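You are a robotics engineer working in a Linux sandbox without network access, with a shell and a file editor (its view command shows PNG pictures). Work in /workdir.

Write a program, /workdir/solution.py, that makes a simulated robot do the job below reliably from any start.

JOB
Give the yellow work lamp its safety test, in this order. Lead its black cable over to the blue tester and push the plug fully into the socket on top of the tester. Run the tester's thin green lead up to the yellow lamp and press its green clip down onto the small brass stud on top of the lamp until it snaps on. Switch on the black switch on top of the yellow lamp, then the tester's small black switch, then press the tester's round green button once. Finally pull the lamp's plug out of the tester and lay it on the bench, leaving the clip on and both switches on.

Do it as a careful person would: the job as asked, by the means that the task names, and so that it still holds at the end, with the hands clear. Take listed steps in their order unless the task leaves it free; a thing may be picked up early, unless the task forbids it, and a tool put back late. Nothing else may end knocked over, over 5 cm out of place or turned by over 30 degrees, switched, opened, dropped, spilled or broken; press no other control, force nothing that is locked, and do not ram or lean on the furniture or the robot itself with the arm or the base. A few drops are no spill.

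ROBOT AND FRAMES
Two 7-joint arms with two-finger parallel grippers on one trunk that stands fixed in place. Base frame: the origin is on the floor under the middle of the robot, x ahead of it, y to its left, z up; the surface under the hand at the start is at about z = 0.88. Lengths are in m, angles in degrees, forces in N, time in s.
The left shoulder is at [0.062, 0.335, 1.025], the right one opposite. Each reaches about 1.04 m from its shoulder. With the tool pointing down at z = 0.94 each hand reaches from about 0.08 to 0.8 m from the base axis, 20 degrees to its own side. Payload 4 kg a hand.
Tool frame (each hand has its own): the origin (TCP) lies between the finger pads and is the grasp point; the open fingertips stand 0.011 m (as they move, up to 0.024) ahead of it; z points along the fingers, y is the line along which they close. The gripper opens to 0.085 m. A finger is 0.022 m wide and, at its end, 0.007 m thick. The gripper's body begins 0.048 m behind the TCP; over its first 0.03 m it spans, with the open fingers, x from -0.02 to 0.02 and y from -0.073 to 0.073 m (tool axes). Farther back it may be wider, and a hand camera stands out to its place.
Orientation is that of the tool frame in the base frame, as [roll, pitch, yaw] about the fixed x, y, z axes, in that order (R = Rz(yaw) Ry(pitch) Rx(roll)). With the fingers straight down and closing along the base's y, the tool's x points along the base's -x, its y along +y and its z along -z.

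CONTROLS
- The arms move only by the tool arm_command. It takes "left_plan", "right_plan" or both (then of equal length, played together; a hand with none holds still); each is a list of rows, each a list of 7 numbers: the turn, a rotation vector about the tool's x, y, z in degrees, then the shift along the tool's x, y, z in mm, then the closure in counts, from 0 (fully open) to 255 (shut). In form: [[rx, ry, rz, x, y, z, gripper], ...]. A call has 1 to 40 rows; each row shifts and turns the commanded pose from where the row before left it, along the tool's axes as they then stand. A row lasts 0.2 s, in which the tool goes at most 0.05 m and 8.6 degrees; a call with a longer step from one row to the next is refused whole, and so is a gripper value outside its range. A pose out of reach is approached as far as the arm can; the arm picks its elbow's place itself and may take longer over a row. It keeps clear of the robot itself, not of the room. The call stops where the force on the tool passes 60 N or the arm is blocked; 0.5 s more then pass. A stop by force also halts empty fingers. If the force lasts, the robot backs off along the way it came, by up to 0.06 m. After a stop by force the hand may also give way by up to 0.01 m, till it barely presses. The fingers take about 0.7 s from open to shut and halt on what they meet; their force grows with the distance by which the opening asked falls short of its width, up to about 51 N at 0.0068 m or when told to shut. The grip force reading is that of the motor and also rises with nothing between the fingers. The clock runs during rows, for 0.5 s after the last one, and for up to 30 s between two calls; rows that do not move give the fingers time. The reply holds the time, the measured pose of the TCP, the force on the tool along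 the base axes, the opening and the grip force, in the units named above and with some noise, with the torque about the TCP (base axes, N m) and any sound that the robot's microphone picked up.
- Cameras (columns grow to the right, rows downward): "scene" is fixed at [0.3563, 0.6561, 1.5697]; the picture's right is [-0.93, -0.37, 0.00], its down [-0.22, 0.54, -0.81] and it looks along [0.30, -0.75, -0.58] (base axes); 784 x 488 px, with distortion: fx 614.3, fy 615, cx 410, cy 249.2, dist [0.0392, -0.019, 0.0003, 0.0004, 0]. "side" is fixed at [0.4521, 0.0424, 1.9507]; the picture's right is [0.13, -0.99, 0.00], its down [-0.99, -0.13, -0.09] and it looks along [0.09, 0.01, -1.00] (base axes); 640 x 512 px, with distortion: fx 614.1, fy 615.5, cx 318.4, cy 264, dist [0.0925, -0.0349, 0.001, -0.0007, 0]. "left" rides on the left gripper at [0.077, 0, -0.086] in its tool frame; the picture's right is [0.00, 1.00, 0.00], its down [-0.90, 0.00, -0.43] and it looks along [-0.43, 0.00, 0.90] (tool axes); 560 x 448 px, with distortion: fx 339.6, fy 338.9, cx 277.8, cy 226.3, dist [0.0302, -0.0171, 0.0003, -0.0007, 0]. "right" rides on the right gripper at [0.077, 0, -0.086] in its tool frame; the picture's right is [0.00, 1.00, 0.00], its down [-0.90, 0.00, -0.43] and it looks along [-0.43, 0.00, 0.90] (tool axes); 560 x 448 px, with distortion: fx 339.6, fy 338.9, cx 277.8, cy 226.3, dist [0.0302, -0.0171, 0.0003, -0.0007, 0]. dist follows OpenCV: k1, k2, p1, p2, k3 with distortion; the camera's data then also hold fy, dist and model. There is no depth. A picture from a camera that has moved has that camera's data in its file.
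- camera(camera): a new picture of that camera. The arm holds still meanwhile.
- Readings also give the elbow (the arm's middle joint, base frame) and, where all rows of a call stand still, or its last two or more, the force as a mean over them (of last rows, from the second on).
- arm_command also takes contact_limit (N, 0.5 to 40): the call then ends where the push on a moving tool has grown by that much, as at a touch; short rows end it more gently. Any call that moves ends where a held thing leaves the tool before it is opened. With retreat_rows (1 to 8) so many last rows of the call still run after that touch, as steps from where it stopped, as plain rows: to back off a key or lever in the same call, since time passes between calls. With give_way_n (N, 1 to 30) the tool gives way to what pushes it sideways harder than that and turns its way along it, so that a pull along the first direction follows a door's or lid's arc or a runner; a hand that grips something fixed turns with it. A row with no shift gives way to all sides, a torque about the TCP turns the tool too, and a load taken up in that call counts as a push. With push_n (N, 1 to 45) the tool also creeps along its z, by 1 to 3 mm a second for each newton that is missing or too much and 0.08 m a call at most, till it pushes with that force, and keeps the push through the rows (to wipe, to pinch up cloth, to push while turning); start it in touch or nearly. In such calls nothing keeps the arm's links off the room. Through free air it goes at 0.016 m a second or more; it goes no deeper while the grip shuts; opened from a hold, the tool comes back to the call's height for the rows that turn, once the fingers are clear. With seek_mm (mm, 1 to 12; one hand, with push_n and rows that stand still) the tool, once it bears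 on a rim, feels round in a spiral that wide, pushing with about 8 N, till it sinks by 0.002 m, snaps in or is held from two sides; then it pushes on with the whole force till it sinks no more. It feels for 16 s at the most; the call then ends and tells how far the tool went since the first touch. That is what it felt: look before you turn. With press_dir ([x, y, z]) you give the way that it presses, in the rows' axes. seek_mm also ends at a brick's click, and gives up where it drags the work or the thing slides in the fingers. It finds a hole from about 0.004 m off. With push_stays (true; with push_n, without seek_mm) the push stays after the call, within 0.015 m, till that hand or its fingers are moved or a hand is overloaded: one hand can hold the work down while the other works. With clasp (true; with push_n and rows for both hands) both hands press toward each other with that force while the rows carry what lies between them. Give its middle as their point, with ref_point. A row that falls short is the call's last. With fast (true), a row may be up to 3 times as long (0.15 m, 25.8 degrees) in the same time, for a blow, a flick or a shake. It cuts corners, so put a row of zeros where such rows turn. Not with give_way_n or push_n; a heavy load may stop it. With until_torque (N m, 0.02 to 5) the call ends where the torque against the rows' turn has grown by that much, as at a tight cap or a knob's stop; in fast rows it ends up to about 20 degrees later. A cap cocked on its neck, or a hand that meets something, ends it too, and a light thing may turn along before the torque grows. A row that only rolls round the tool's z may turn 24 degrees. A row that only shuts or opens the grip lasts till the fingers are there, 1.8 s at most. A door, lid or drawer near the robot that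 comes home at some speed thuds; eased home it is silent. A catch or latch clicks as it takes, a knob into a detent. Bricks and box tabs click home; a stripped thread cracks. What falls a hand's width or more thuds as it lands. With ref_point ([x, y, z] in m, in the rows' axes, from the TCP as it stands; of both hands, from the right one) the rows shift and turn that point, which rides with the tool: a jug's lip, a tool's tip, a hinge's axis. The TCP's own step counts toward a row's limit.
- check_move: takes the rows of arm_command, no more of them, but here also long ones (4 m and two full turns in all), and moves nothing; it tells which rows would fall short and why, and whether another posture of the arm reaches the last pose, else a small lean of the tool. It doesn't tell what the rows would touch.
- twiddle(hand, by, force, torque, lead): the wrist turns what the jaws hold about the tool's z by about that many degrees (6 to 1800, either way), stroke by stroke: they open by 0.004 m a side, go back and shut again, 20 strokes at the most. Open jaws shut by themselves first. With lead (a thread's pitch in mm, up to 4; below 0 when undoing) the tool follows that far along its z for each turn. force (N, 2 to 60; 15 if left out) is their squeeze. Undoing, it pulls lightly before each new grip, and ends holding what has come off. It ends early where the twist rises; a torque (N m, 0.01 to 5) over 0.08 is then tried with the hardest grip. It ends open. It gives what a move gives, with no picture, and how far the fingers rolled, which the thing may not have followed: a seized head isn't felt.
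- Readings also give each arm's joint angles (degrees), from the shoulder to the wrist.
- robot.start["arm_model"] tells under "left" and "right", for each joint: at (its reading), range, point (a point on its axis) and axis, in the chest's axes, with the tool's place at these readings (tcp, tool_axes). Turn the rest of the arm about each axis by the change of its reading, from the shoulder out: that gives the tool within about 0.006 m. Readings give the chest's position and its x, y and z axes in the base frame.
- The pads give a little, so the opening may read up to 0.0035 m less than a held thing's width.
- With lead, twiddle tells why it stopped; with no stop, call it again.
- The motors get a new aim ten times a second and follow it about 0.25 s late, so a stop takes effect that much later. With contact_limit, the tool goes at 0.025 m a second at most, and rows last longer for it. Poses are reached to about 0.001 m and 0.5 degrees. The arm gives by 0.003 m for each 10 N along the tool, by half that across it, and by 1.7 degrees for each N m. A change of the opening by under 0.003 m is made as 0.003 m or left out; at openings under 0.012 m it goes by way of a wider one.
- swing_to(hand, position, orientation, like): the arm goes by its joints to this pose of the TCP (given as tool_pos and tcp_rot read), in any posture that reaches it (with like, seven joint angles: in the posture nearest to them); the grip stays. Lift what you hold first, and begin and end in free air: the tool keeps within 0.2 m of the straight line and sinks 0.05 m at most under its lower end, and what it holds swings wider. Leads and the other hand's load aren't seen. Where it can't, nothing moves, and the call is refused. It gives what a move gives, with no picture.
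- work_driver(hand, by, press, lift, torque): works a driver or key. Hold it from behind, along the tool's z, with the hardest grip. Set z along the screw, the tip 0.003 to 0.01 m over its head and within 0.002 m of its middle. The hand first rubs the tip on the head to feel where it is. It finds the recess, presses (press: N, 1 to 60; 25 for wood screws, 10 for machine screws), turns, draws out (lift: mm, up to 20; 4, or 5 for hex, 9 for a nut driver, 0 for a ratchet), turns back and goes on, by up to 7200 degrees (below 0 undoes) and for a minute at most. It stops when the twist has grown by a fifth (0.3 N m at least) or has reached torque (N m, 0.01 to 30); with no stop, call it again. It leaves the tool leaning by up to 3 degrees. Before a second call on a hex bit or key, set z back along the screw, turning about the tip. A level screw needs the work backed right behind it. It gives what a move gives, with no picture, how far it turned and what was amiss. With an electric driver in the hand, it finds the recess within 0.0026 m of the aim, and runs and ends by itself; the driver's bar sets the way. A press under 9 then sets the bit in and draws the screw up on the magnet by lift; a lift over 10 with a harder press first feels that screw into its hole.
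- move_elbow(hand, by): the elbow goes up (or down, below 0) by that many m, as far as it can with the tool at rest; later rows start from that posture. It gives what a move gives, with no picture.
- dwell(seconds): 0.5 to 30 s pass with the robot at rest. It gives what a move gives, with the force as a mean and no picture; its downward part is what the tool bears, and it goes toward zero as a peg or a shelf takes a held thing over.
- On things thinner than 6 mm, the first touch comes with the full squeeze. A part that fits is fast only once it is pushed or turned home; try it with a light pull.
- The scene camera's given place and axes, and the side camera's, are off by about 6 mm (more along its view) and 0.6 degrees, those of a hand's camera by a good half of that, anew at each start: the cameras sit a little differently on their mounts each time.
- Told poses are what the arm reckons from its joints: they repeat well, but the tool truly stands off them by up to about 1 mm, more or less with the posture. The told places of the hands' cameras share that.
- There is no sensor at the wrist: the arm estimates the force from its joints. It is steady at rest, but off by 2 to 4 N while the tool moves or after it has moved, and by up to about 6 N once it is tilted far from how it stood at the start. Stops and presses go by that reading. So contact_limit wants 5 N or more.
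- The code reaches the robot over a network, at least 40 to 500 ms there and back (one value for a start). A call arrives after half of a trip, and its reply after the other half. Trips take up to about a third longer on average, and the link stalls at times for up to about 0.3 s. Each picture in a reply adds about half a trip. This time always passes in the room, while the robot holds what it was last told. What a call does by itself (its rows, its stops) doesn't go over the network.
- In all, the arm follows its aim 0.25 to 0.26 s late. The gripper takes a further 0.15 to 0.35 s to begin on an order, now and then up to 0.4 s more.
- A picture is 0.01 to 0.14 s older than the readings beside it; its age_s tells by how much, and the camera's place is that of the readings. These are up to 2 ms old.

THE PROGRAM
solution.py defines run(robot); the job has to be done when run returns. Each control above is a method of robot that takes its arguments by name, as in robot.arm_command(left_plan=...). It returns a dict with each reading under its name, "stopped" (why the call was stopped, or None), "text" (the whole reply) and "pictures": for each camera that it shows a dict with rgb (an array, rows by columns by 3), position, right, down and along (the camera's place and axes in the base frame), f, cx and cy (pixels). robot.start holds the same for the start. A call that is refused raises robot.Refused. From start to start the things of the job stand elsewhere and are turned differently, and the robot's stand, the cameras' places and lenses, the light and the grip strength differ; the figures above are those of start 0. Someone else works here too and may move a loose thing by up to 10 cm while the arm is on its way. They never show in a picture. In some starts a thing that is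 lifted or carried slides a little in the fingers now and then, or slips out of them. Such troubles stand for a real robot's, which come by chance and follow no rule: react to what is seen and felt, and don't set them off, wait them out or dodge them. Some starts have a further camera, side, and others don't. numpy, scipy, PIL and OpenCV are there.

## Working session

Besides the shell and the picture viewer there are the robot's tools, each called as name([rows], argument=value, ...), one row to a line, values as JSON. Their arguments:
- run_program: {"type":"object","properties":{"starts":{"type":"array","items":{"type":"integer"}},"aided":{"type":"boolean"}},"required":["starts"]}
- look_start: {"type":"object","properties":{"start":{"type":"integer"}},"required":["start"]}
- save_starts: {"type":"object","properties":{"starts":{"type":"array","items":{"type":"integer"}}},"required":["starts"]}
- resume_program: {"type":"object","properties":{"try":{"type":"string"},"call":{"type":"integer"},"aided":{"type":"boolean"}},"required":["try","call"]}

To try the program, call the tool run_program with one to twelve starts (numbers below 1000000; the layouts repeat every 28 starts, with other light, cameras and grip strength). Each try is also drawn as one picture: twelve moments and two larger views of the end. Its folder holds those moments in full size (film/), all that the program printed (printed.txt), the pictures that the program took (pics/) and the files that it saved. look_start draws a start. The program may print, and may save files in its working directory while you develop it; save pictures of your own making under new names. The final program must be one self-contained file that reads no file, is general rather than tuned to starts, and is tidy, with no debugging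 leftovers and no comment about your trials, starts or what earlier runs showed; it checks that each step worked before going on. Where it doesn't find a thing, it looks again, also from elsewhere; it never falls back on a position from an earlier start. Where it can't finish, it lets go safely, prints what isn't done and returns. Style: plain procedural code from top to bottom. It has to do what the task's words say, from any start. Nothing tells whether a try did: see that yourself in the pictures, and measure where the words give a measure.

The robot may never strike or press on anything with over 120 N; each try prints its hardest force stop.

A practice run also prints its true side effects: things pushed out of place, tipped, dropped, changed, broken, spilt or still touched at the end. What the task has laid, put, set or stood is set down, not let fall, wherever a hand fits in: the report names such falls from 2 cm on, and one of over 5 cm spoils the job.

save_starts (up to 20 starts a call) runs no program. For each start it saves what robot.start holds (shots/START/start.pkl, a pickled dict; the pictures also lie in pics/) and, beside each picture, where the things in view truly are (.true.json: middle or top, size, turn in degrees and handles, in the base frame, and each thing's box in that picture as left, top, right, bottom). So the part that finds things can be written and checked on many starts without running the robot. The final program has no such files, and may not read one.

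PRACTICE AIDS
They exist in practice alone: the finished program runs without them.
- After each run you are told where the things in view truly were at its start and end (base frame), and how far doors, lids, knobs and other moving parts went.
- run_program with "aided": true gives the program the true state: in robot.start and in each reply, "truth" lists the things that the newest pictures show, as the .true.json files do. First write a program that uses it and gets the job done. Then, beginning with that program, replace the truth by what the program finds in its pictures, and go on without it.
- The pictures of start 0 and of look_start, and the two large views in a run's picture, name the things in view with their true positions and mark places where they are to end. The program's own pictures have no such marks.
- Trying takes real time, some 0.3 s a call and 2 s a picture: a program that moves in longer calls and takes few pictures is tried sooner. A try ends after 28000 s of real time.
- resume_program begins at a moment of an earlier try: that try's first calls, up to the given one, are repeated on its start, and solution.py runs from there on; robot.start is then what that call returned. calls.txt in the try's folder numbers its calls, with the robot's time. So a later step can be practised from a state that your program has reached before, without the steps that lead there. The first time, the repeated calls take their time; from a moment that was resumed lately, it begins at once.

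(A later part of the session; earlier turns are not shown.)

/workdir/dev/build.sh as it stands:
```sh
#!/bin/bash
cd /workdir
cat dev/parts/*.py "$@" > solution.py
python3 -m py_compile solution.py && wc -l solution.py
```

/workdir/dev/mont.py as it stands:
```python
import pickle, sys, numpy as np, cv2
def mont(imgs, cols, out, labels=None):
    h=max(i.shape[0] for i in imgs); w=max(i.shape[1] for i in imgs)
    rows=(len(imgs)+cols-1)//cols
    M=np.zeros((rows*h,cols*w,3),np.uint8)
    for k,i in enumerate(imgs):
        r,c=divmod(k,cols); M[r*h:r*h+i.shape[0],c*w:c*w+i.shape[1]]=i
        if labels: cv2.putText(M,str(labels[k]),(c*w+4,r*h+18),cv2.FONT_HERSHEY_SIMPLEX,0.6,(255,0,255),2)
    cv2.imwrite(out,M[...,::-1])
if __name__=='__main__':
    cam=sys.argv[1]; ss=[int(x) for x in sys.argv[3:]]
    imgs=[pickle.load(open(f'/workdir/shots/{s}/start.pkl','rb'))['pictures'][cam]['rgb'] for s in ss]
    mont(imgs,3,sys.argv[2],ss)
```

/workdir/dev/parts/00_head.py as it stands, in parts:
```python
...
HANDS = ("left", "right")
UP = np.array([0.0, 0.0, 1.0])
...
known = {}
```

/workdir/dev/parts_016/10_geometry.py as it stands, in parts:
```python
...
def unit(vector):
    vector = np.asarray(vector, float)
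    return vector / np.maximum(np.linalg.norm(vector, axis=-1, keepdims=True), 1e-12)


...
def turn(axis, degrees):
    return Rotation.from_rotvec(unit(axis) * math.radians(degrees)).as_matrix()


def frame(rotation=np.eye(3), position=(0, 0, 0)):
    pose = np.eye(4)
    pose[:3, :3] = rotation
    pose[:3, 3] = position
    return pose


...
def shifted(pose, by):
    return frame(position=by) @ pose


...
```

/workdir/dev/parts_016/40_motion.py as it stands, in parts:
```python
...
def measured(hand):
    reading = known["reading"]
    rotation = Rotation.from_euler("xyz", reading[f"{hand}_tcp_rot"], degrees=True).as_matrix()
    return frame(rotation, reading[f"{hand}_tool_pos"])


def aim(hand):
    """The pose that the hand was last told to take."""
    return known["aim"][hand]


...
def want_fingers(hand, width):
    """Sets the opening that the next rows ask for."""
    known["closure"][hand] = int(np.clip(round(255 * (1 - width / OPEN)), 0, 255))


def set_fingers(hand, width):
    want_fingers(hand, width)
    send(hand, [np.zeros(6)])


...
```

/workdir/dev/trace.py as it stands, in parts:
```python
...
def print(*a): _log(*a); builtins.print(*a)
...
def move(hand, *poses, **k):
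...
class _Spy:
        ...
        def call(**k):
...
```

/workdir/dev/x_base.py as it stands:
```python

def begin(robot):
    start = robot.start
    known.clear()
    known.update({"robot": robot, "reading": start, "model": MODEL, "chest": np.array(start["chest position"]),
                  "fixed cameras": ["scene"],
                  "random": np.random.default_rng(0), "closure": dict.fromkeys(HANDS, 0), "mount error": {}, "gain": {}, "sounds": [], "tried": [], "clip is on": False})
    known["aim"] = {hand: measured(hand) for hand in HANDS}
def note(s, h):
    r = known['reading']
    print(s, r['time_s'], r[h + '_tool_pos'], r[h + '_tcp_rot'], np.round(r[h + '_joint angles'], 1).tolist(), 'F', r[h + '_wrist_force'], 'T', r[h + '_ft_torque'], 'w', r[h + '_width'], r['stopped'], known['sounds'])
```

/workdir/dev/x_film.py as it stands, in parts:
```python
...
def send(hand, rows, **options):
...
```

View /tmp/a.png

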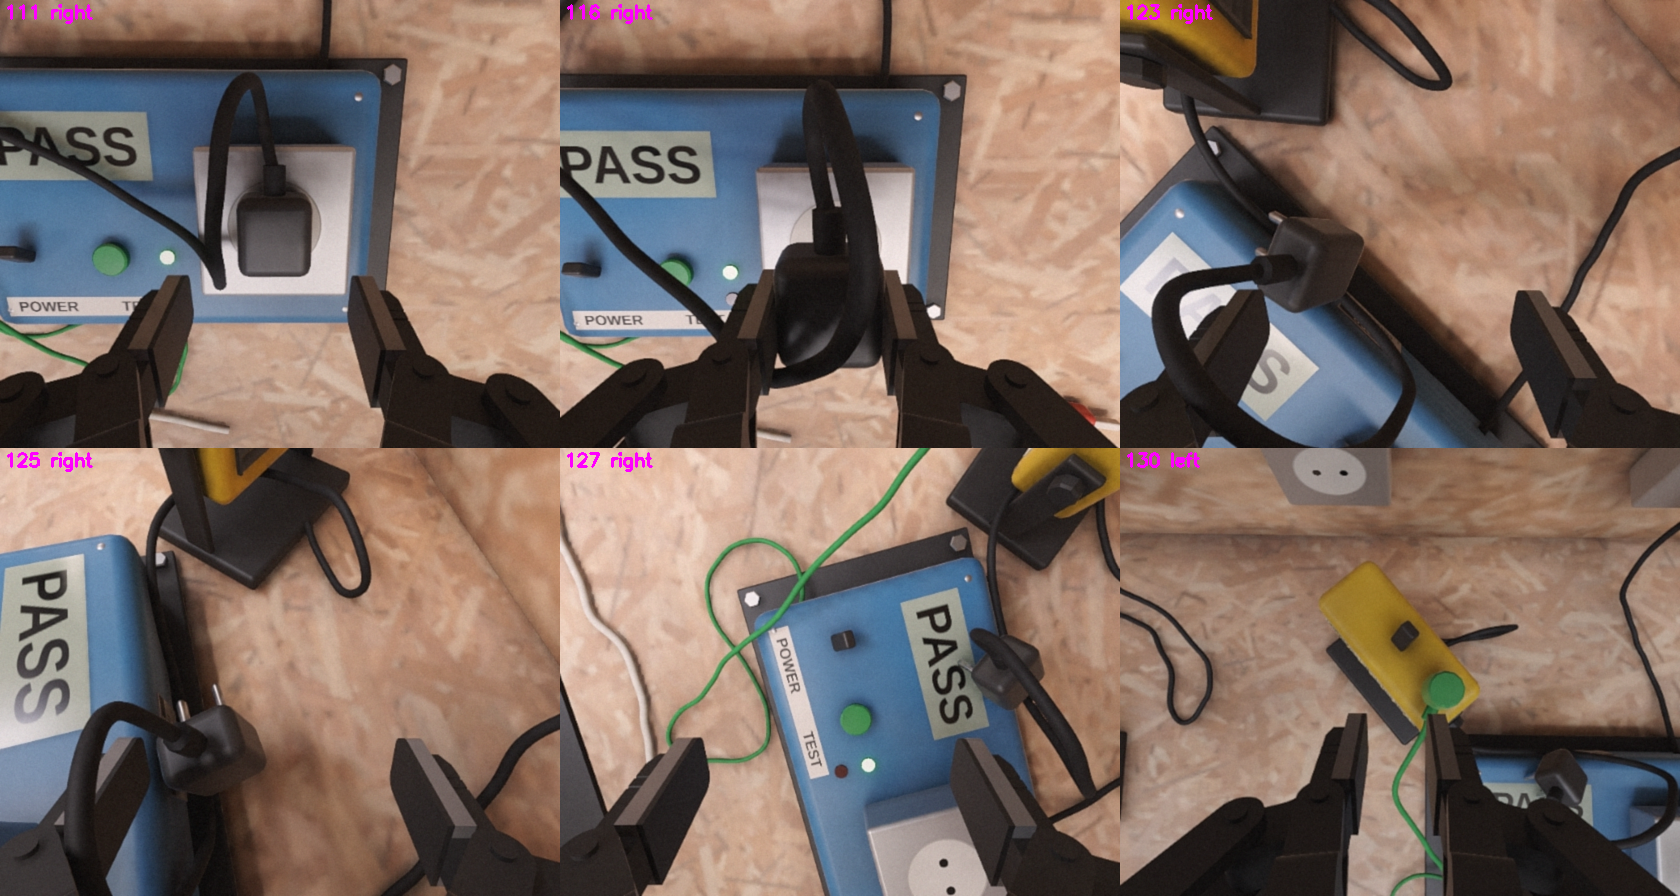

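```bash
cd /workdir && cat > dev/x_push.py <<'EOF'

def see(h, tag):
    T = call('camera', camera=h)['truth']
    print(tag, known['reading'][h + '_tool_pos'], [(t['centre'], t['tilt']) for t in T if 'lamp plug' in t['name']], known['sounds'])
def run(robot):
    begin(robot); h = min(HANDS, key=lambda h: measured(h)[2, 3]); known['closure'][h] = 255
    see(h, 'start')
    set_fingers(h, 0.052); see(h, 'open')
    for k in range(5):
        move(h, shifted(aim(h), 0.03 * UP), pace=0.012); see(h, 'up')
EOF
dev/build.sh dev/model0.py dev/x_base.py dev/x_push.py
```

```text
1825 solution.py
```

resume_program(try="017_start19", call=119, aided=true)

```text
start 19: the program ran to its end; ended at 266 s after 13 calls; force stops 0; side effects: task lamp plug is still touched; task lamp cord is still touched; picture: runs/024_start19/film.png
truly, at the start (base frame, m): yellow task lamp plug middle [0.792, 0.241, 0.902], turned 73.0 degrees; test outlet on top of the appliance tester middle [0.55, -0.195, 0.958], turned 90.0 degrees; yellow task lamp middle [0.746, 0.103, 0.967], turned -162.0 degrees; yellow task lamp switch middle [0.744, 0.108, 1.06], turned to -0.0 degrees (shut 0.0, open 60.0); appliance tester power switch middle [0.515, -0.035, 0.95], turned to -0.0 degrees (shut 0.0, open 60.0); appliance tester test button middle [0.52, -0.09, 0.944], slid to -0.0 (shut 0.0, open 0.004); voltage pen switch middle [0.367, -0.333, 0.908], turned to -0.0 degrees (shut 0.0, open 60.0); voltage pen middle [0.357, -0.385, 0.891], turned 170.0 degrees; heat gun dial middle [0.455, -0.6, 1.095], turned to 0.0 degrees (shut 0.0, open 120.0); electrician bench second drawer middle [0.476, -0.312, 0.762], slid to 0.0 (shut 0.0, open 0.34); earth test lead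 middle [0.409, -0.034, 0.883]; heat gun lead middle [0.712, -0.528, 1.041]; green earth clip middle [0.47, 0.12, 0.897], turned -90.0 degrees; red task lamp switch middle [0.595, 0.43, 1.06], turned to -0.0 degrees (shut 0.0, open 60.0); ceiling rose middle [0.71, 0.21, 1.467], turned -88.0 degrees; white flex offcut middle [0.332, 0.025, 0.883]
truly, at the end (base frame, m): yellow task lamp plug middle [0.695, -0.088, 1.045], turned 167.0 degrees; test outlet on top of the appliance tester middle [0.55, -0.195, 0.958], turned 90.0 degrees; yellow task lamp middle [0.721, 0.061, 0.967], turned -140.0 degrees; yellow task lamp switch middle [0.725, 0.057, 1.06], turned to 60.0 degrees (shut 0.0, open 60.0); appliance tester power switch middle [0.525, -0.035, 0.95], turned to 60.0 degrees (shut 0.0, open 60.0); appliance tester test button middle [0.52, -0.09, 0.944], slid to -0.0 (shut 0.0, open 0.004); yellow task lamp lead middle [0.704, -0.024, 0.977]; green earth clip middle [0.691, 0.035, 1.071], turned -115.0 degrees; appliance tester plug middle [0.841, -0.17, 1.04], turned -90.0 degrees; appliance tester lead middle [0.757, -0.199, 0.917]; earth test lead middle [0.478, -0.009, 0.929]; red task lamp switch middle [0.595, 0.43, 1.06], turned to -0.0 degrees (shut 0.0, open 60.0); ceiling rose middle [0.71, 0.41, 1.467], turned -89.0 degrees; ceiling rose middle [0.71, 0.31, 1.467], turned -89.0 degrees; red task lamp middle [0.6, 0.43, 0.967], turned -90.0 degrees; ceiling rose middle [0.71, 0.21, 1.467], turned -88.0 degrees
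truly, parts that move: yellow task lamp switch turns from 0 (shut) to 60 (open) degrees: -0 at the start, -0 to 60 on the way, 60 at the end; appliance tester power switch turns from 0 (shut) to 60 (open) degrees: -0 at the start, -0 to 60 on the way, 60 at the end; appliance tester test button slides from 0 (shut) to 4 (open) mm: -0 at the start, -0 to 2.7 on the way, -0 at the end; voltage pen switch turns from 0 (shut) to 60 (open) degrees: -0 at the start, -0 to -0 on the way, -0 at the end; heat gun dial turns from 0 (shut) to 120 (open) degrees: 0 at the start, 0 to 0 on the way, 0 at the end; electrician bench second drawer slides from 0 (shut) to 340 (open) mm: 0 at the start, 0 to 0 on the way, 0 at the end; red task lamp switch turns from 0 (shut) to 60 (open) degrees: -0 at the start, -0 to -0 on the way, -0 at the end; electrician bench first drawer slides from 0 (shut) to 340 (open) mm: 0 at the start, 0 to 0 on the way, 0 at the end
start [0.6975, -0.086, 0.9247] [([0.7, -0.084, 0.902], 1)] []
open [0.6974, -0.086, 0.9246] [([0.699, -0.084, 0.903], 4)] []
up [0.6971, -0.0864, 0.9544] [([0.698, -0.084, 0.933], 4)] []
up [0.6973, -0.0863, 0.9846] [([0.698, -0.085, 0.963], 4)] []
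up [0.6965, -0.086, 1.014] [([0.698, -0.084, 0.993], 4)] []
up [0.6969, -0.0861, 1.0441] [([0.697, -0.086, 1.017], 10)] []
up [0.6968, -0.0862, 1.0739] [([0.695, -0.088, 1.045], 16)] []
```

```bash
cd /workdir && ls runs/024_start19/pics | grep png | tail -8; python3 - <<'EOF'
import sys,glob,cv2; sys.path.insert(0,'dev')
from mont import mont
fs=sorted(glob.glob('runs/024_start19/pics/*right.png'))[-7:]
ims=[cv2.imread(f)[...,::-1] for f in (fs[0],fs[1],fs[-1])]
f=sorted(glob.glob('runs/024_start19/film/*'))
print(f)
ims.append(cv2.resize(cv2.imread(f[-1])[...,::-1],(560,448)))
ims=[ (255*(i/255.)**0.6).astype('uint8') for i in ims]
mont(ims,2,'/tmp/a.png',['held','open','up','film'])
EOF
```

```text
148_right.png
150_right.png
152_right.png
154_right.png
156_right.png
159_right.png
161_right.png
['runs/024_start19/film/00_0s.png', 'runs/024_start19/film/01_27s.png', 'runs/024_start19/film/02_41s.png', 'runs/024_start19/film/03_59s.png', 'runs/024_start19/film/04_78s.png', 'runs/024_start19/film/05_93s.png', 'runs/024_start19/film/06_121s.png', 'runs/024_start19/film/07_141s.png', 'runs/024_start19/film/08_174s.png', 'runs/024_start19/film/09_209s.png', 'runs/024_start19/film/10_234s.png', 'runs/024_start19/film/11_266s.png']
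```

View /tmp/a.png

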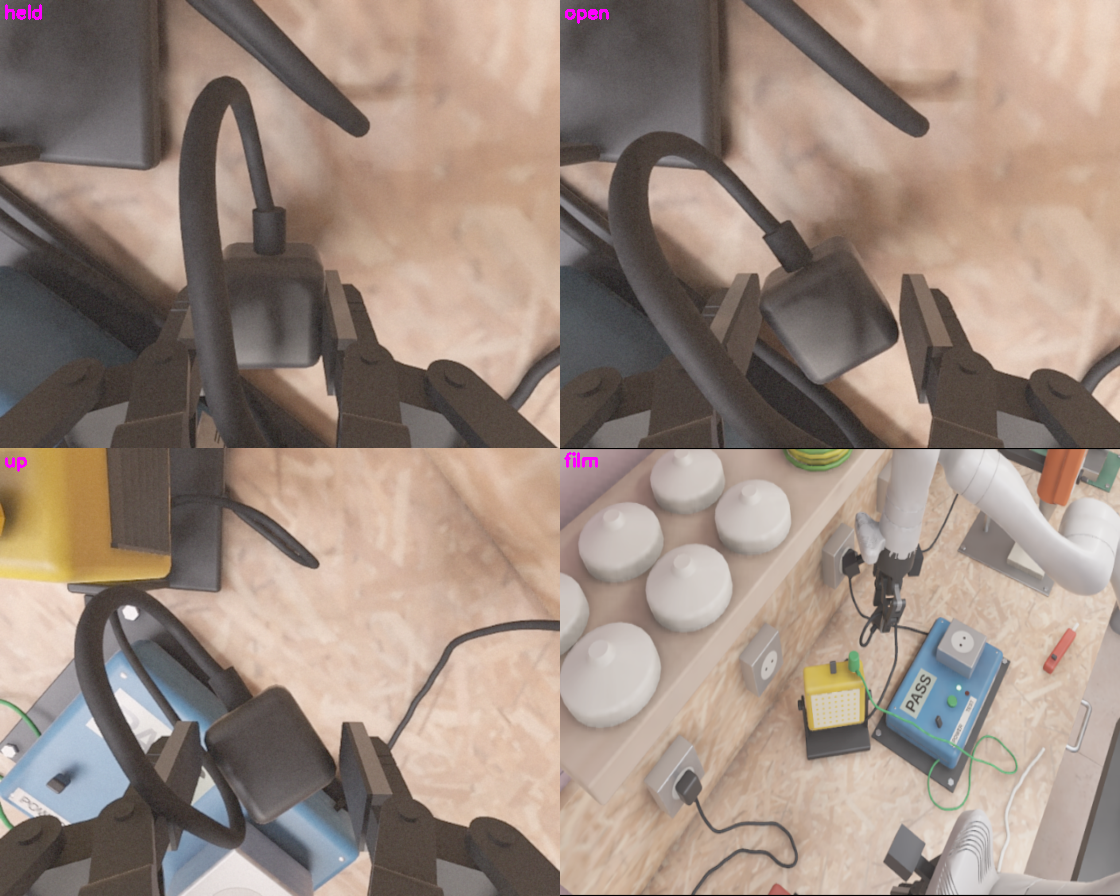

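```bash
cd /workdir && sed -i 's/set_fingers(h, 0.052)/set_fingers(h, OPEN)/; s/range(5)/range(4)/' dev/x_push.py && dev/build.sh dev/model0.py dev/x_base.py dev/x_push.py
```

```text
1825 solution.py
```

resume_program(try="017_start19", call=119, aided=true)

```text
start 19: the program ran to its end; ended at 264 s after 11 calls; force stops 0; side effects: task lamp cord is still touched; picture: runs/025_start19/film.png
truly, at the start (base frame, m): yellow task lamp plug middle [0.792, 0.241, 0.902], turned 73.0 degrees; test outlet on top of the appliance tester middle [0.55, -0.195, 0.958], turned 90.0 degrees; yellow task lamp middle [0.746, 0.103, 0.967], turned -162.0 degrees; yellow task lamp switch middle [0.744, 0.108, 1.06], turned to -0.0 degrees (shut 0.0, open 60.0); appliance tester power switch middle [0.515, -0.035, 0.95], turned to -0.0 degrees (shut 0.0, open 60.0); appliance tester test button middle [0.52, -0.09, 0.944], slid to -0.0 (shut 0.0, open 0.004); voltage pen switch middle [0.367, -0.333, 0.908], turned to -0.0 degrees (shut 0.0, open 60.0); voltage pen middle [0.357, -0.385, 0.891], turned 170.0 degrees; heat gun dial middle [0.455, -0.6, 1.095], turned to 0.0 degrees (shut 0.0, open 120.0); electrician bench second drawer middle [0.476, -0.312, 0.762], slid to 0.0 (shut 0.0, open 0.34); earth test lead middle [0.409, -0.034, 0.883]; heat gun lead middle [0.712, -0.528, 1.041]; green earth clip middle [0.47, 0.12, 0.897], turned -90.0 degrees; red task lamp switch middle [0.595, 0.43, 1.06], turned to -0.0 degrees (shut 0.0, open 60.0); ceiling rose middle [0.71, 0.21, 1.467], turned -88.0 degrees; white flex offcut middle [0.332, 0.025, 0.883]
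truly, at the end (base frame, m): yellow task lamp plug middle [0.664, -0.043, 0.987], turned -164.0 degrees; test outlet on top of the appliance tester middle [0.55, -0.195, 0.958], turned 90.0 degrees; yellow task lamp middle [0.721, 0.061, 0.967], turned -140.0 degrees; yellow task lamp switch middle [0.725, 0.057, 1.06], turned to 60.0 degrees (shut 0.0, open 60.0); appliance tester power switch middle [0.525, -0.035, 0.95], turned to 60.0 degrees (shut 0.0, open 60.0); appliance tester test button middle [0.52, -0.09, 0.944], slid to -0.0 (shut 0.0, open 0.004); yellow task lamp lead middle [0.695, -0.03, 0.964]; green earth clip middle [0.691, 0.035, 1.071], turned -115.0 degrees; appliance tester plug middle [0.841, -0.17, 1.04], turned -90.0 degrees; appliance tester lead middle [0.757, -0.199, 0.917]; earth test lead middle [0.478, -0.009, 0.929]; red task lamp switch middle [0.595, 0.43, 1.06], turned to -0.0 degrees (shut 0.0, open 60.0); ceiling rose middle [0.71, 0.41, 1.467], turned -89.0 degrees; ceiling rose middle [0.71, 0.31, 1.467], turned -89.0 degrees; red task lamp middle [0.6, 0.43, 0.967], turned -90.0 degrees; ceiling rose middle [0.71, 0.21, 1.467], turned -88.0 degrees
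truly, parts that move: yellow task lamp switch turns from 0 (shut) to 60 (open) degrees: -0 at the start, -0 to 60 on the way, 60 at the end; appliance tester power switch turns from 0 (shut) to 60 (open) degrees: -0 at the start, -0 to 60 on the way, 60 at the end; appliance tester test button slides from 0 (shut) to 4 (open) mm: -0 at the start, -0 to -0 on the way, -0 at the end; voltage pen switch turns from 0 (shut) to 60 (open) degrees: -0 at the start, -0 to -0 on the way, -0 at the end; heat gun dial turns from 0 (shut) to 120 (open) degrees: 0 at the start, 0 to 0 on the way, 0 at the end; electrician bench second drawer slides from 0 (shut) to 340 (open) mm: 0 at the start, 0 to 0 on the way, 0 at the end; red task lamp switch turns from 0 (shut) to 60 (open) degrees: -0 at the start, -0 to -0 on the way, -0 at the end
start [0.6975, -0.086, 0.9247] [([0.7, -0.084, 0.902], 1)] []
open [0.6975, -0.0861, 0.9247] [([0.696, -0.074, 0.904], 30)] []
up [0.697, -0.0866, 0.9549] [([0.679, -0.063, 0.899], 48)] []
up [0.6973, -0.086, 0.984] [([0.665, -0.049, 0.926], 63)] []
up [0.697, -0.0859, 1.014] [([0.664, -0.047, 0.956], 64)] []
up [0.6966, -0.0864, 1.0441] [([0.663, -0.044, 0.987], 65)] []
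```

```bash
cd /workdir && cat > dev/x_push.py <<'EOF'

def see(h, tag):
    T = call('camera', camera=h)['truth']
    print(tag, known['reading'][h + '_tool_pos'], [(t['centre'], t['yaw'], t['tilt']) for t in T if 'lamp plug' in t['name']], known['sounds'])
def run(robot):
    begin(robot); h = min(HANDS, key=lambda h: measured(h)[2, 3]); known['closure'][h] = 255
    set_fingers(h, 0.058); see(h, 'open')
    back = -unit(aim(h)[:3, 0] * [1, 1, 0])
    for k in range(3):
        move(h, shifted(aim(h), 0.008 * UP + 0.02 * back), pace=0.012); see(h, 'back')
    for k in range(3):
        move(h, shifted(aim(h), 0.035 * UP), pace=0.012); see(h, 'up')
EOF
dev/build.sh dev/model0.py dev/x_base.py dev/x_push.py
```

```text
1827 solution.py
```

resume_program(try="017_start19", call=119, aided=true)

```text
start 19: the program ran to its end; ended at 267 s after 14 calls; force stops 0; side effects: task lamp cord is still touched; picture: runs/026_start19/film.png
truly, at the start (base frame, m): yellow task lamp plug middle [0.792, 0.241, 0.902], turned 73.0 degrees; test outlet on top of the appliance tester middle [0.55, -0.195, 0.958], turned 90.0 degrees; yellow task lamp middle [0.746, 0.103, 0.967], turned -162.0 degrees; yellow task lamp switch middle [0.744, 0.108, 1.06], turned to -0.0 degrees (shut 0.0, open 60.0); appliance tester power switch middle [0.515, -0.035, 0.95], turned to -0.0 degrees (shut 0.0, open 60.0); appliance tester test button middle [0.52, -0.09, 0.944], slid to -0.0 (shut 0.0, open 0.004); voltage pen switch middle [0.367, -0.333, 0.908], turned to -0.0 degrees (shut 0.0, open 60.0); voltage pen middle [0.357, -0.385, 0.891], turned 170.0 degrees; heat gun dial middle [0.455, -0.6, 1.095], turned to 0.0 degrees (shut 0.0, open 120.0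); electrician bench second drawer middle [0.476, -0.312, 0.762], slid to 0.0 (shut 0.0, open 0.34); earth test lead middle [0.409, -0.034, 0.883]; heat gun lead middle [0.712, -0.528, 1.041]; green earth clip middle [0.47, 0.12, 0.897], turned -90.0 degrees; red task lamp switch middle [0.595, 0.43, 1.06], turned to -0.0 degrees (shut 0.0, open 60.0); ceiling rose middle [0.71, 0.21, 1.467], turned -88.0 degrees; white flex offcut middle [0.332, 0.025, 0.883]
truly, at the end (base frame, m): yellow task lamp plug middle [0.639, -0.086, 0.987], turned -151.0 degrees; test outlet on top of the appliance tester middle [0.55, -0.195, 0.958], turned 90.0 degrees; yellow task lamp middle [0.721, 0.061, 0.967], turned -140.0 degrees; yellow task lamp switch middle [0.725, 0.057, 1.06], turned to 60.0 degrees (shut 0.0, open 60.0); appliance tester power switch middle [0.525, -0.035, 0.95], turned to 60.0 degrees (shut 0.0, open 60.0); appliance tester test button middle [0.52, -0.09, 0.944], slid to -0.0 (shut 0.0, open 0.004); yellow task lamp lead middle [0.683, -0.051, 0.964]; green earth clip middle [0.691, 0.035, 1.071], turned -115.0 degrees; appliance tester plug middle [0.841, -0.17, 1.04], turned -90.0 degrees; appliance tester lead middle [0.757, -0.199, 0.917]; earth test lead middle [0.478, -0.009, 0.929]; red task lamp switch middle [0.595, 0.43, 1.06], turned to -0.0 degrees (shut 0.0, open 60.0); heat gun plug middle [0.841, -0.41, 1.04], turned -90.0 degrees; ceiling rose middle [0.71, 0.41, 1.467], turned -89.0 degrees; ceiling rose middle [0.71, 0.31, 1.467], turned -89.0 degrees; red task lamp middle [0.6, 0.43, 0.967], turned -90.0 degrees
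truly, parts that move: yellow task lamp switch turns from 0 (shut) to 60 (open) degrees: -0 at the start, -0 to 60 on the way, 60 at the end; appliance tester power switch turns from 0 (shut) to 60 (open) degrees: -0 at the start, -0 to 60 on the way, 60 at the end; appliance tester test button slides from 0 (shut) to 4 (open) mm: -0 at the start, -0 to -0 on the way, -0 at the end; voltage pen switch turns from 0 (shut) to 60 (open) degrees: -0 at the start, -0 to -0 on the way, -0 at the end; heat gun dial turns from 0 (shut) to 120 (open) degrees: 0 at the start, 0 to 0 on the way, 0 at the end; electrician bench second drawer slides from 0 (shut) to 340 (open) mm: 0 at the start, 0 to 0 on the way, 0 at the end; red task lamp switch turns from 0 (shut) to 60 (open) degrees: -0 at the start, -0 to -0 on the way, -0 at the end
open [0.6975, -0.0861, 0.9248] [([0.704, -0.081, 0.904], -143.0, 30)] []
back [0.683, -0.0999, 0.9325] [([0.697, -0.09, 0.903], -147.0, 19)] []
back [0.6694, -0.1144, 0.9403] [([0.687, -0.092, 0.9], -151.0, 32)] []
back [0.659, -0.124, 0.9527] [([0.678, -0.093, 0.899], -142.0, 43)] []
up [0.6541, -0.1281, 0.9829] [([0.657, -0.089, 0.918], -162.0, 61)] []
up [0.6544, -0.1282, 1.018] [([0.649, -0.086, 0.953], -148.0, 62)] []
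up [0.6541, -0.1288, 1.0522] [([0.634, -0.087, 0.988], -150.0, 68)] []
```

```bash
cd /workdir && python3 - <<'EOF'
import sys,glob,cv2; sys.path.insert(0,'dev')
from mont import mont
fs=sorted(glob.glob('runs/026_start19/pics/*right.png'))[-7:]
gs=sorted(glob.glob('runs/025_start19/pics/*right.png'))[-6:]
ims=[cv2.imread(f)[...,::-1] for f in (fs[0],fs[3],fs[-1],gs[1],gs[2],gs[-1])]
ims=[ (255*(i/255.)**0.6).astype('uint8') for i in ims]
mont(ims,3,'/tmp/a.png',['58 open','back','up','85 open','up1','up'])
EOF
```

```text
(no output)
```

View /tmp/a.png

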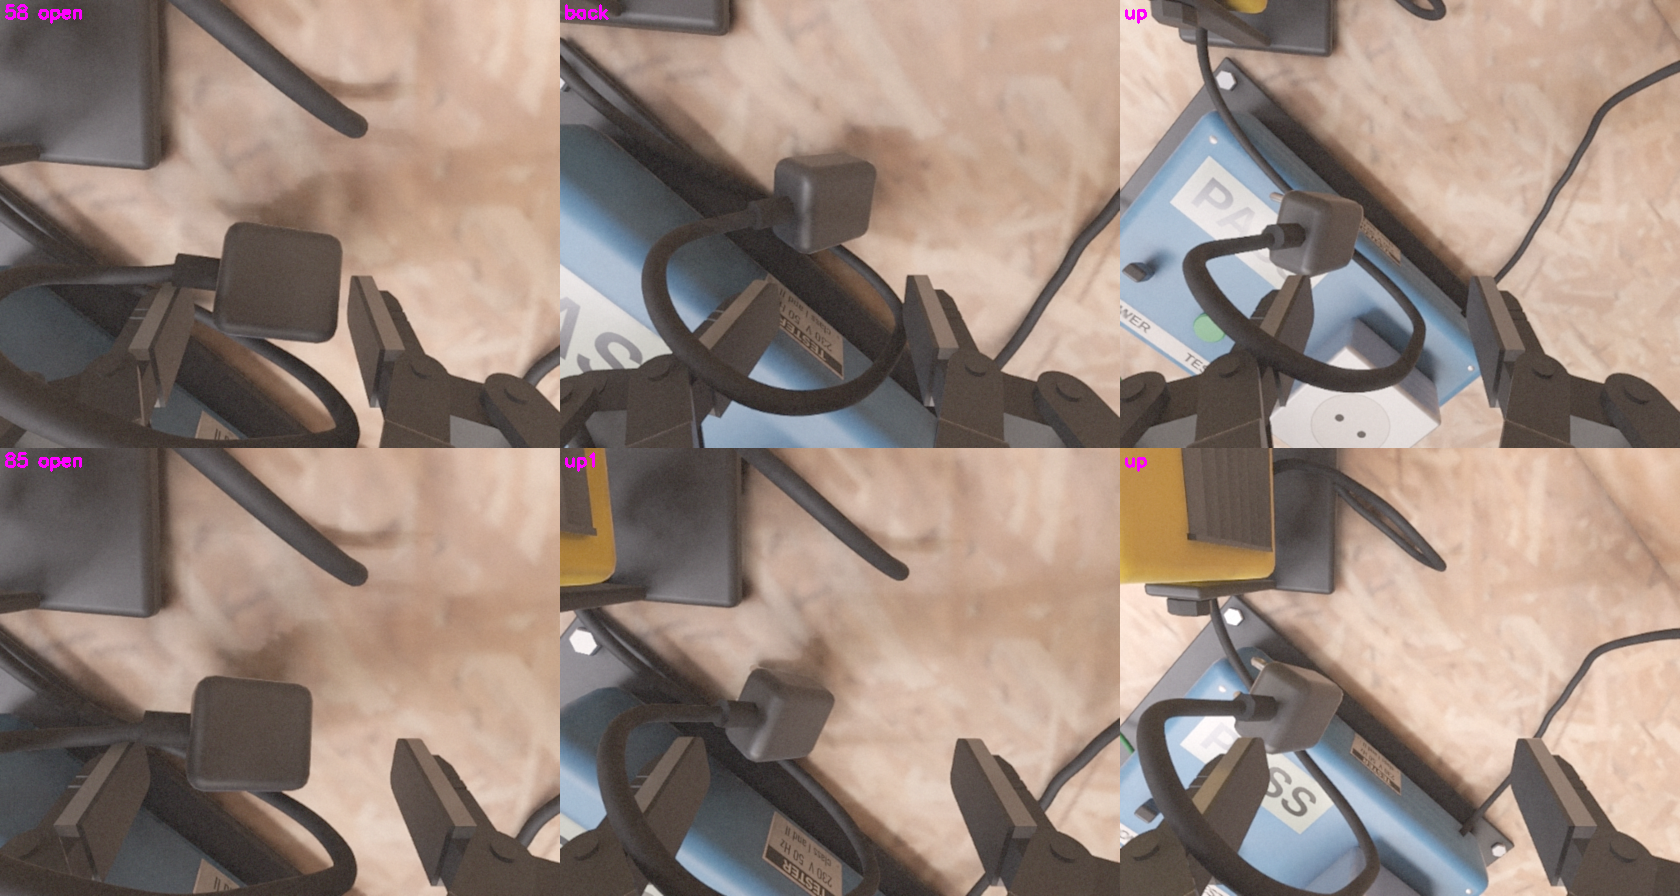

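```bash
cd /workdir && cat > dev/x_push.py <<'EOF'

def see(h, tag):
    T = call('camera', camera=h)['truth'] + call('camera', camera='scene')['truth']
    P = [(t['centre'], t['yaw'], t['tilt']) for t in T if 'lamp plug' in t['name']][:1]
    print(tag, known['reading'][h + '_tool_pos'], P, known['reading']['stopped'], known['sounds'])
    return P and P[0][0][2] < 0.91
def run(robot):
    begin(robot); h = min(HANDS, key=lambda h: measured(h)[2, 3]); known['closure'][h] = 255
    set_fingers(h, 0.058)
    low = shifted(aim(h), 0.03 * UP)
    move(h, low, pace=0.012); see(h, 'low')
    for tag, R, w in (('narrow', np.eye(3), 0.014), ('camdown', turn((0, 1, 0), -35), 0.058), ('spin+', turn(UP, 80), 0.058), ('spin-', turn(UP, -80), 0.058)):
        p = low @ frame(R)
        want_fingers(h, w); move(h, p, pace=0.02); send(h, [np.zeros(6)] * 3)
        move(h, shifted(p, 0.07 * UP), pace=0.02)
        if see(h, tag): break
        move(h, p, low, pace=0.02)
EOF
dev/build.sh dev/model0.py dev/x_base.py dev/x_push.py
```

```text
1832 solution.py
```

resume_program(try="017_start19", call=119, aided=true)

```text
start 19: the program ran to its end; ended at 304 s after 28 calls; force stops 0; side effects: task lamp cord is still touched; picture: runs/027_start19/film.png
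truly, at the start (base frame, m): yellow task lamp plug middle [0.792, 0.241, 0.902], turned 73.0 degrees; test outlet on top of the appliance tester middle [0.55, -0.195, 0.958], turned 90.0 degrees; yellow task lamp middle [0.746, 0.103, 0.967], turned -162.0 degrees; yellow task lamp switch middle [0.744, 0.108, 1.06], turned to -0.0 degrees (shut 0.0, open 60.0); appliance tester power switch middle [0.515, -0.035, 0.95], turned to -0.0 degrees (shut 0.0, open 60.0); appliance tester test button middle [0.52, -0.09, 0.944], slid to -0.0 (shut 0.0, open 0.004); voltage pen switch middle [0.367, -0.333, 0.908], turned to -0.0 degrees (shut 0.0, open 60.0); voltage pen middle [0.357, -0.385, 0.891], turned 170.0 degrees; heat gun dial middle [0.455, -0.6, 1.095], turned to 0.0 degrees (shut 0.0, open 120.0); electrician bench second drawer middle [0.476, -0.312, 0.762], slid to 0.0 (shut 0.0, open 0.34); earth test lead middle [0.409, -0.034, 0.883]; heat gun lead middle [0.712, -0.528, 1.041]; green earth clip middle [0.47, 0.12, 0.897], turned -90.0 degrees; red task lamp switch middle [0.595, 0.43, 1.06], turned to -0.0 degrees (shut 0.0, open 60.0); ceiling rose middle [0.71, 0.21, 1.467], turned -88.0 degrees; white flex offcut middle [0.332, 0.025, 0.883]
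truly, at the end (base frame, m): yellow task lamp plug middle [0.667, -0.059, 0.902], turned -154.0 degrees; test outlet on top of the appliance tester middle [0.55, -0.195, 0.958], turned 90.0 degrees; yellow task lamp middle [0.721, 0.061, 0.967], turned -140.0 degrees; yellow task lamp switch middle [0.725, 0.057, 1.06], turned to 60.0 degrees (shut 0.0, open 60.0); appliance tester power switch middle [0.525, -0.035, 0.95], turned to 60.0 degrees (shut 0.0, open 60.0); appliance tester test button middle [0.52, -0.09, 0.944], slid to -0.0 (shut 0.0, open 0.004); yellow task lamp lead middle [0.697, -0.034, 0.927]; appliance tester lead middle [0.757, -0.199, 0.917]; green earth clip middle [0.691, 0.035, 1.071], turned -115.0 degrees; appliance tester plug middle [0.841, -0.17, 1.04], turned -90.0 degrees; earth test lead middle [0.478, -0.009, 0.929]; red task lamp switch middle [0.595, 0.43, 1.06], turned to -0.0 degrees (shut 0.0, open 60.0); ceiling rose middle [0.71, 0.41, 1.467], turned -89.0 degrees; ceiling rose middle [0.71, 0.31, 1.467], turned -89.0 degrees; red task lamp middle [0.6, 0.43, 0.967], turned -90.0 degrees; heat gun plug middle [0.841, -0.41, 1.04], turned -90.0 degrees
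truly, parts that move: yellow task lamp switch turns from 0 (shut) to 60 (open) degrees: -0 at the start, -0 to 60 on the way, 60 at the end; appliance tester power switch turns from 0 (shut) to 60 (open) degrees: -0 at the start, -0 to 60 on the way, 60 at the end; appliance tester test button slides from 0 (shut) to 4 (open) mm: -0 at the start, -0 to -0 on the way, -0 at the end; voltage pen switch turns from 0 (shut) to 60 (open) degrees: -0 at the start, -0 to -0 on the way, -0 at the end; heat gun dial turns from 0 (shut) to 120 (open) degrees: 0 at the start, 0 to 0 on the way, 0 at the end; electrician bench second drawer slides from 0 (shut) to 340 (open) mm: 0 at the start, 0 to 0 on the way, 0 at the end; red task lamp switch turns from 0 (shut) to 60 (open) degrees: -0 at the start, -0 to -0 on the way, -0 at the end
low [0.6974, -0.0863, 0.9545] [([0.694, -0.074, 0.898], -167.0, 50)] None []
narrow [0.6974, -0.0864, 1.0247] [([0.693, -0.068, 0.958], 179.0, 69)] None []
camdown [0.677, -0.1063, 1.0185] [([0.66, -0.068, 0.957], -160.0, 73)] None []
spin+ [0.6769, -0.1062, 1.0186] [([0.695, -0.081, 0.97], 150.0, 73)] None []
spin- [0.6767, -0.1064, 1.0182] [([0.663, -0.101, 0.927], -152.0, 51)] None []
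```

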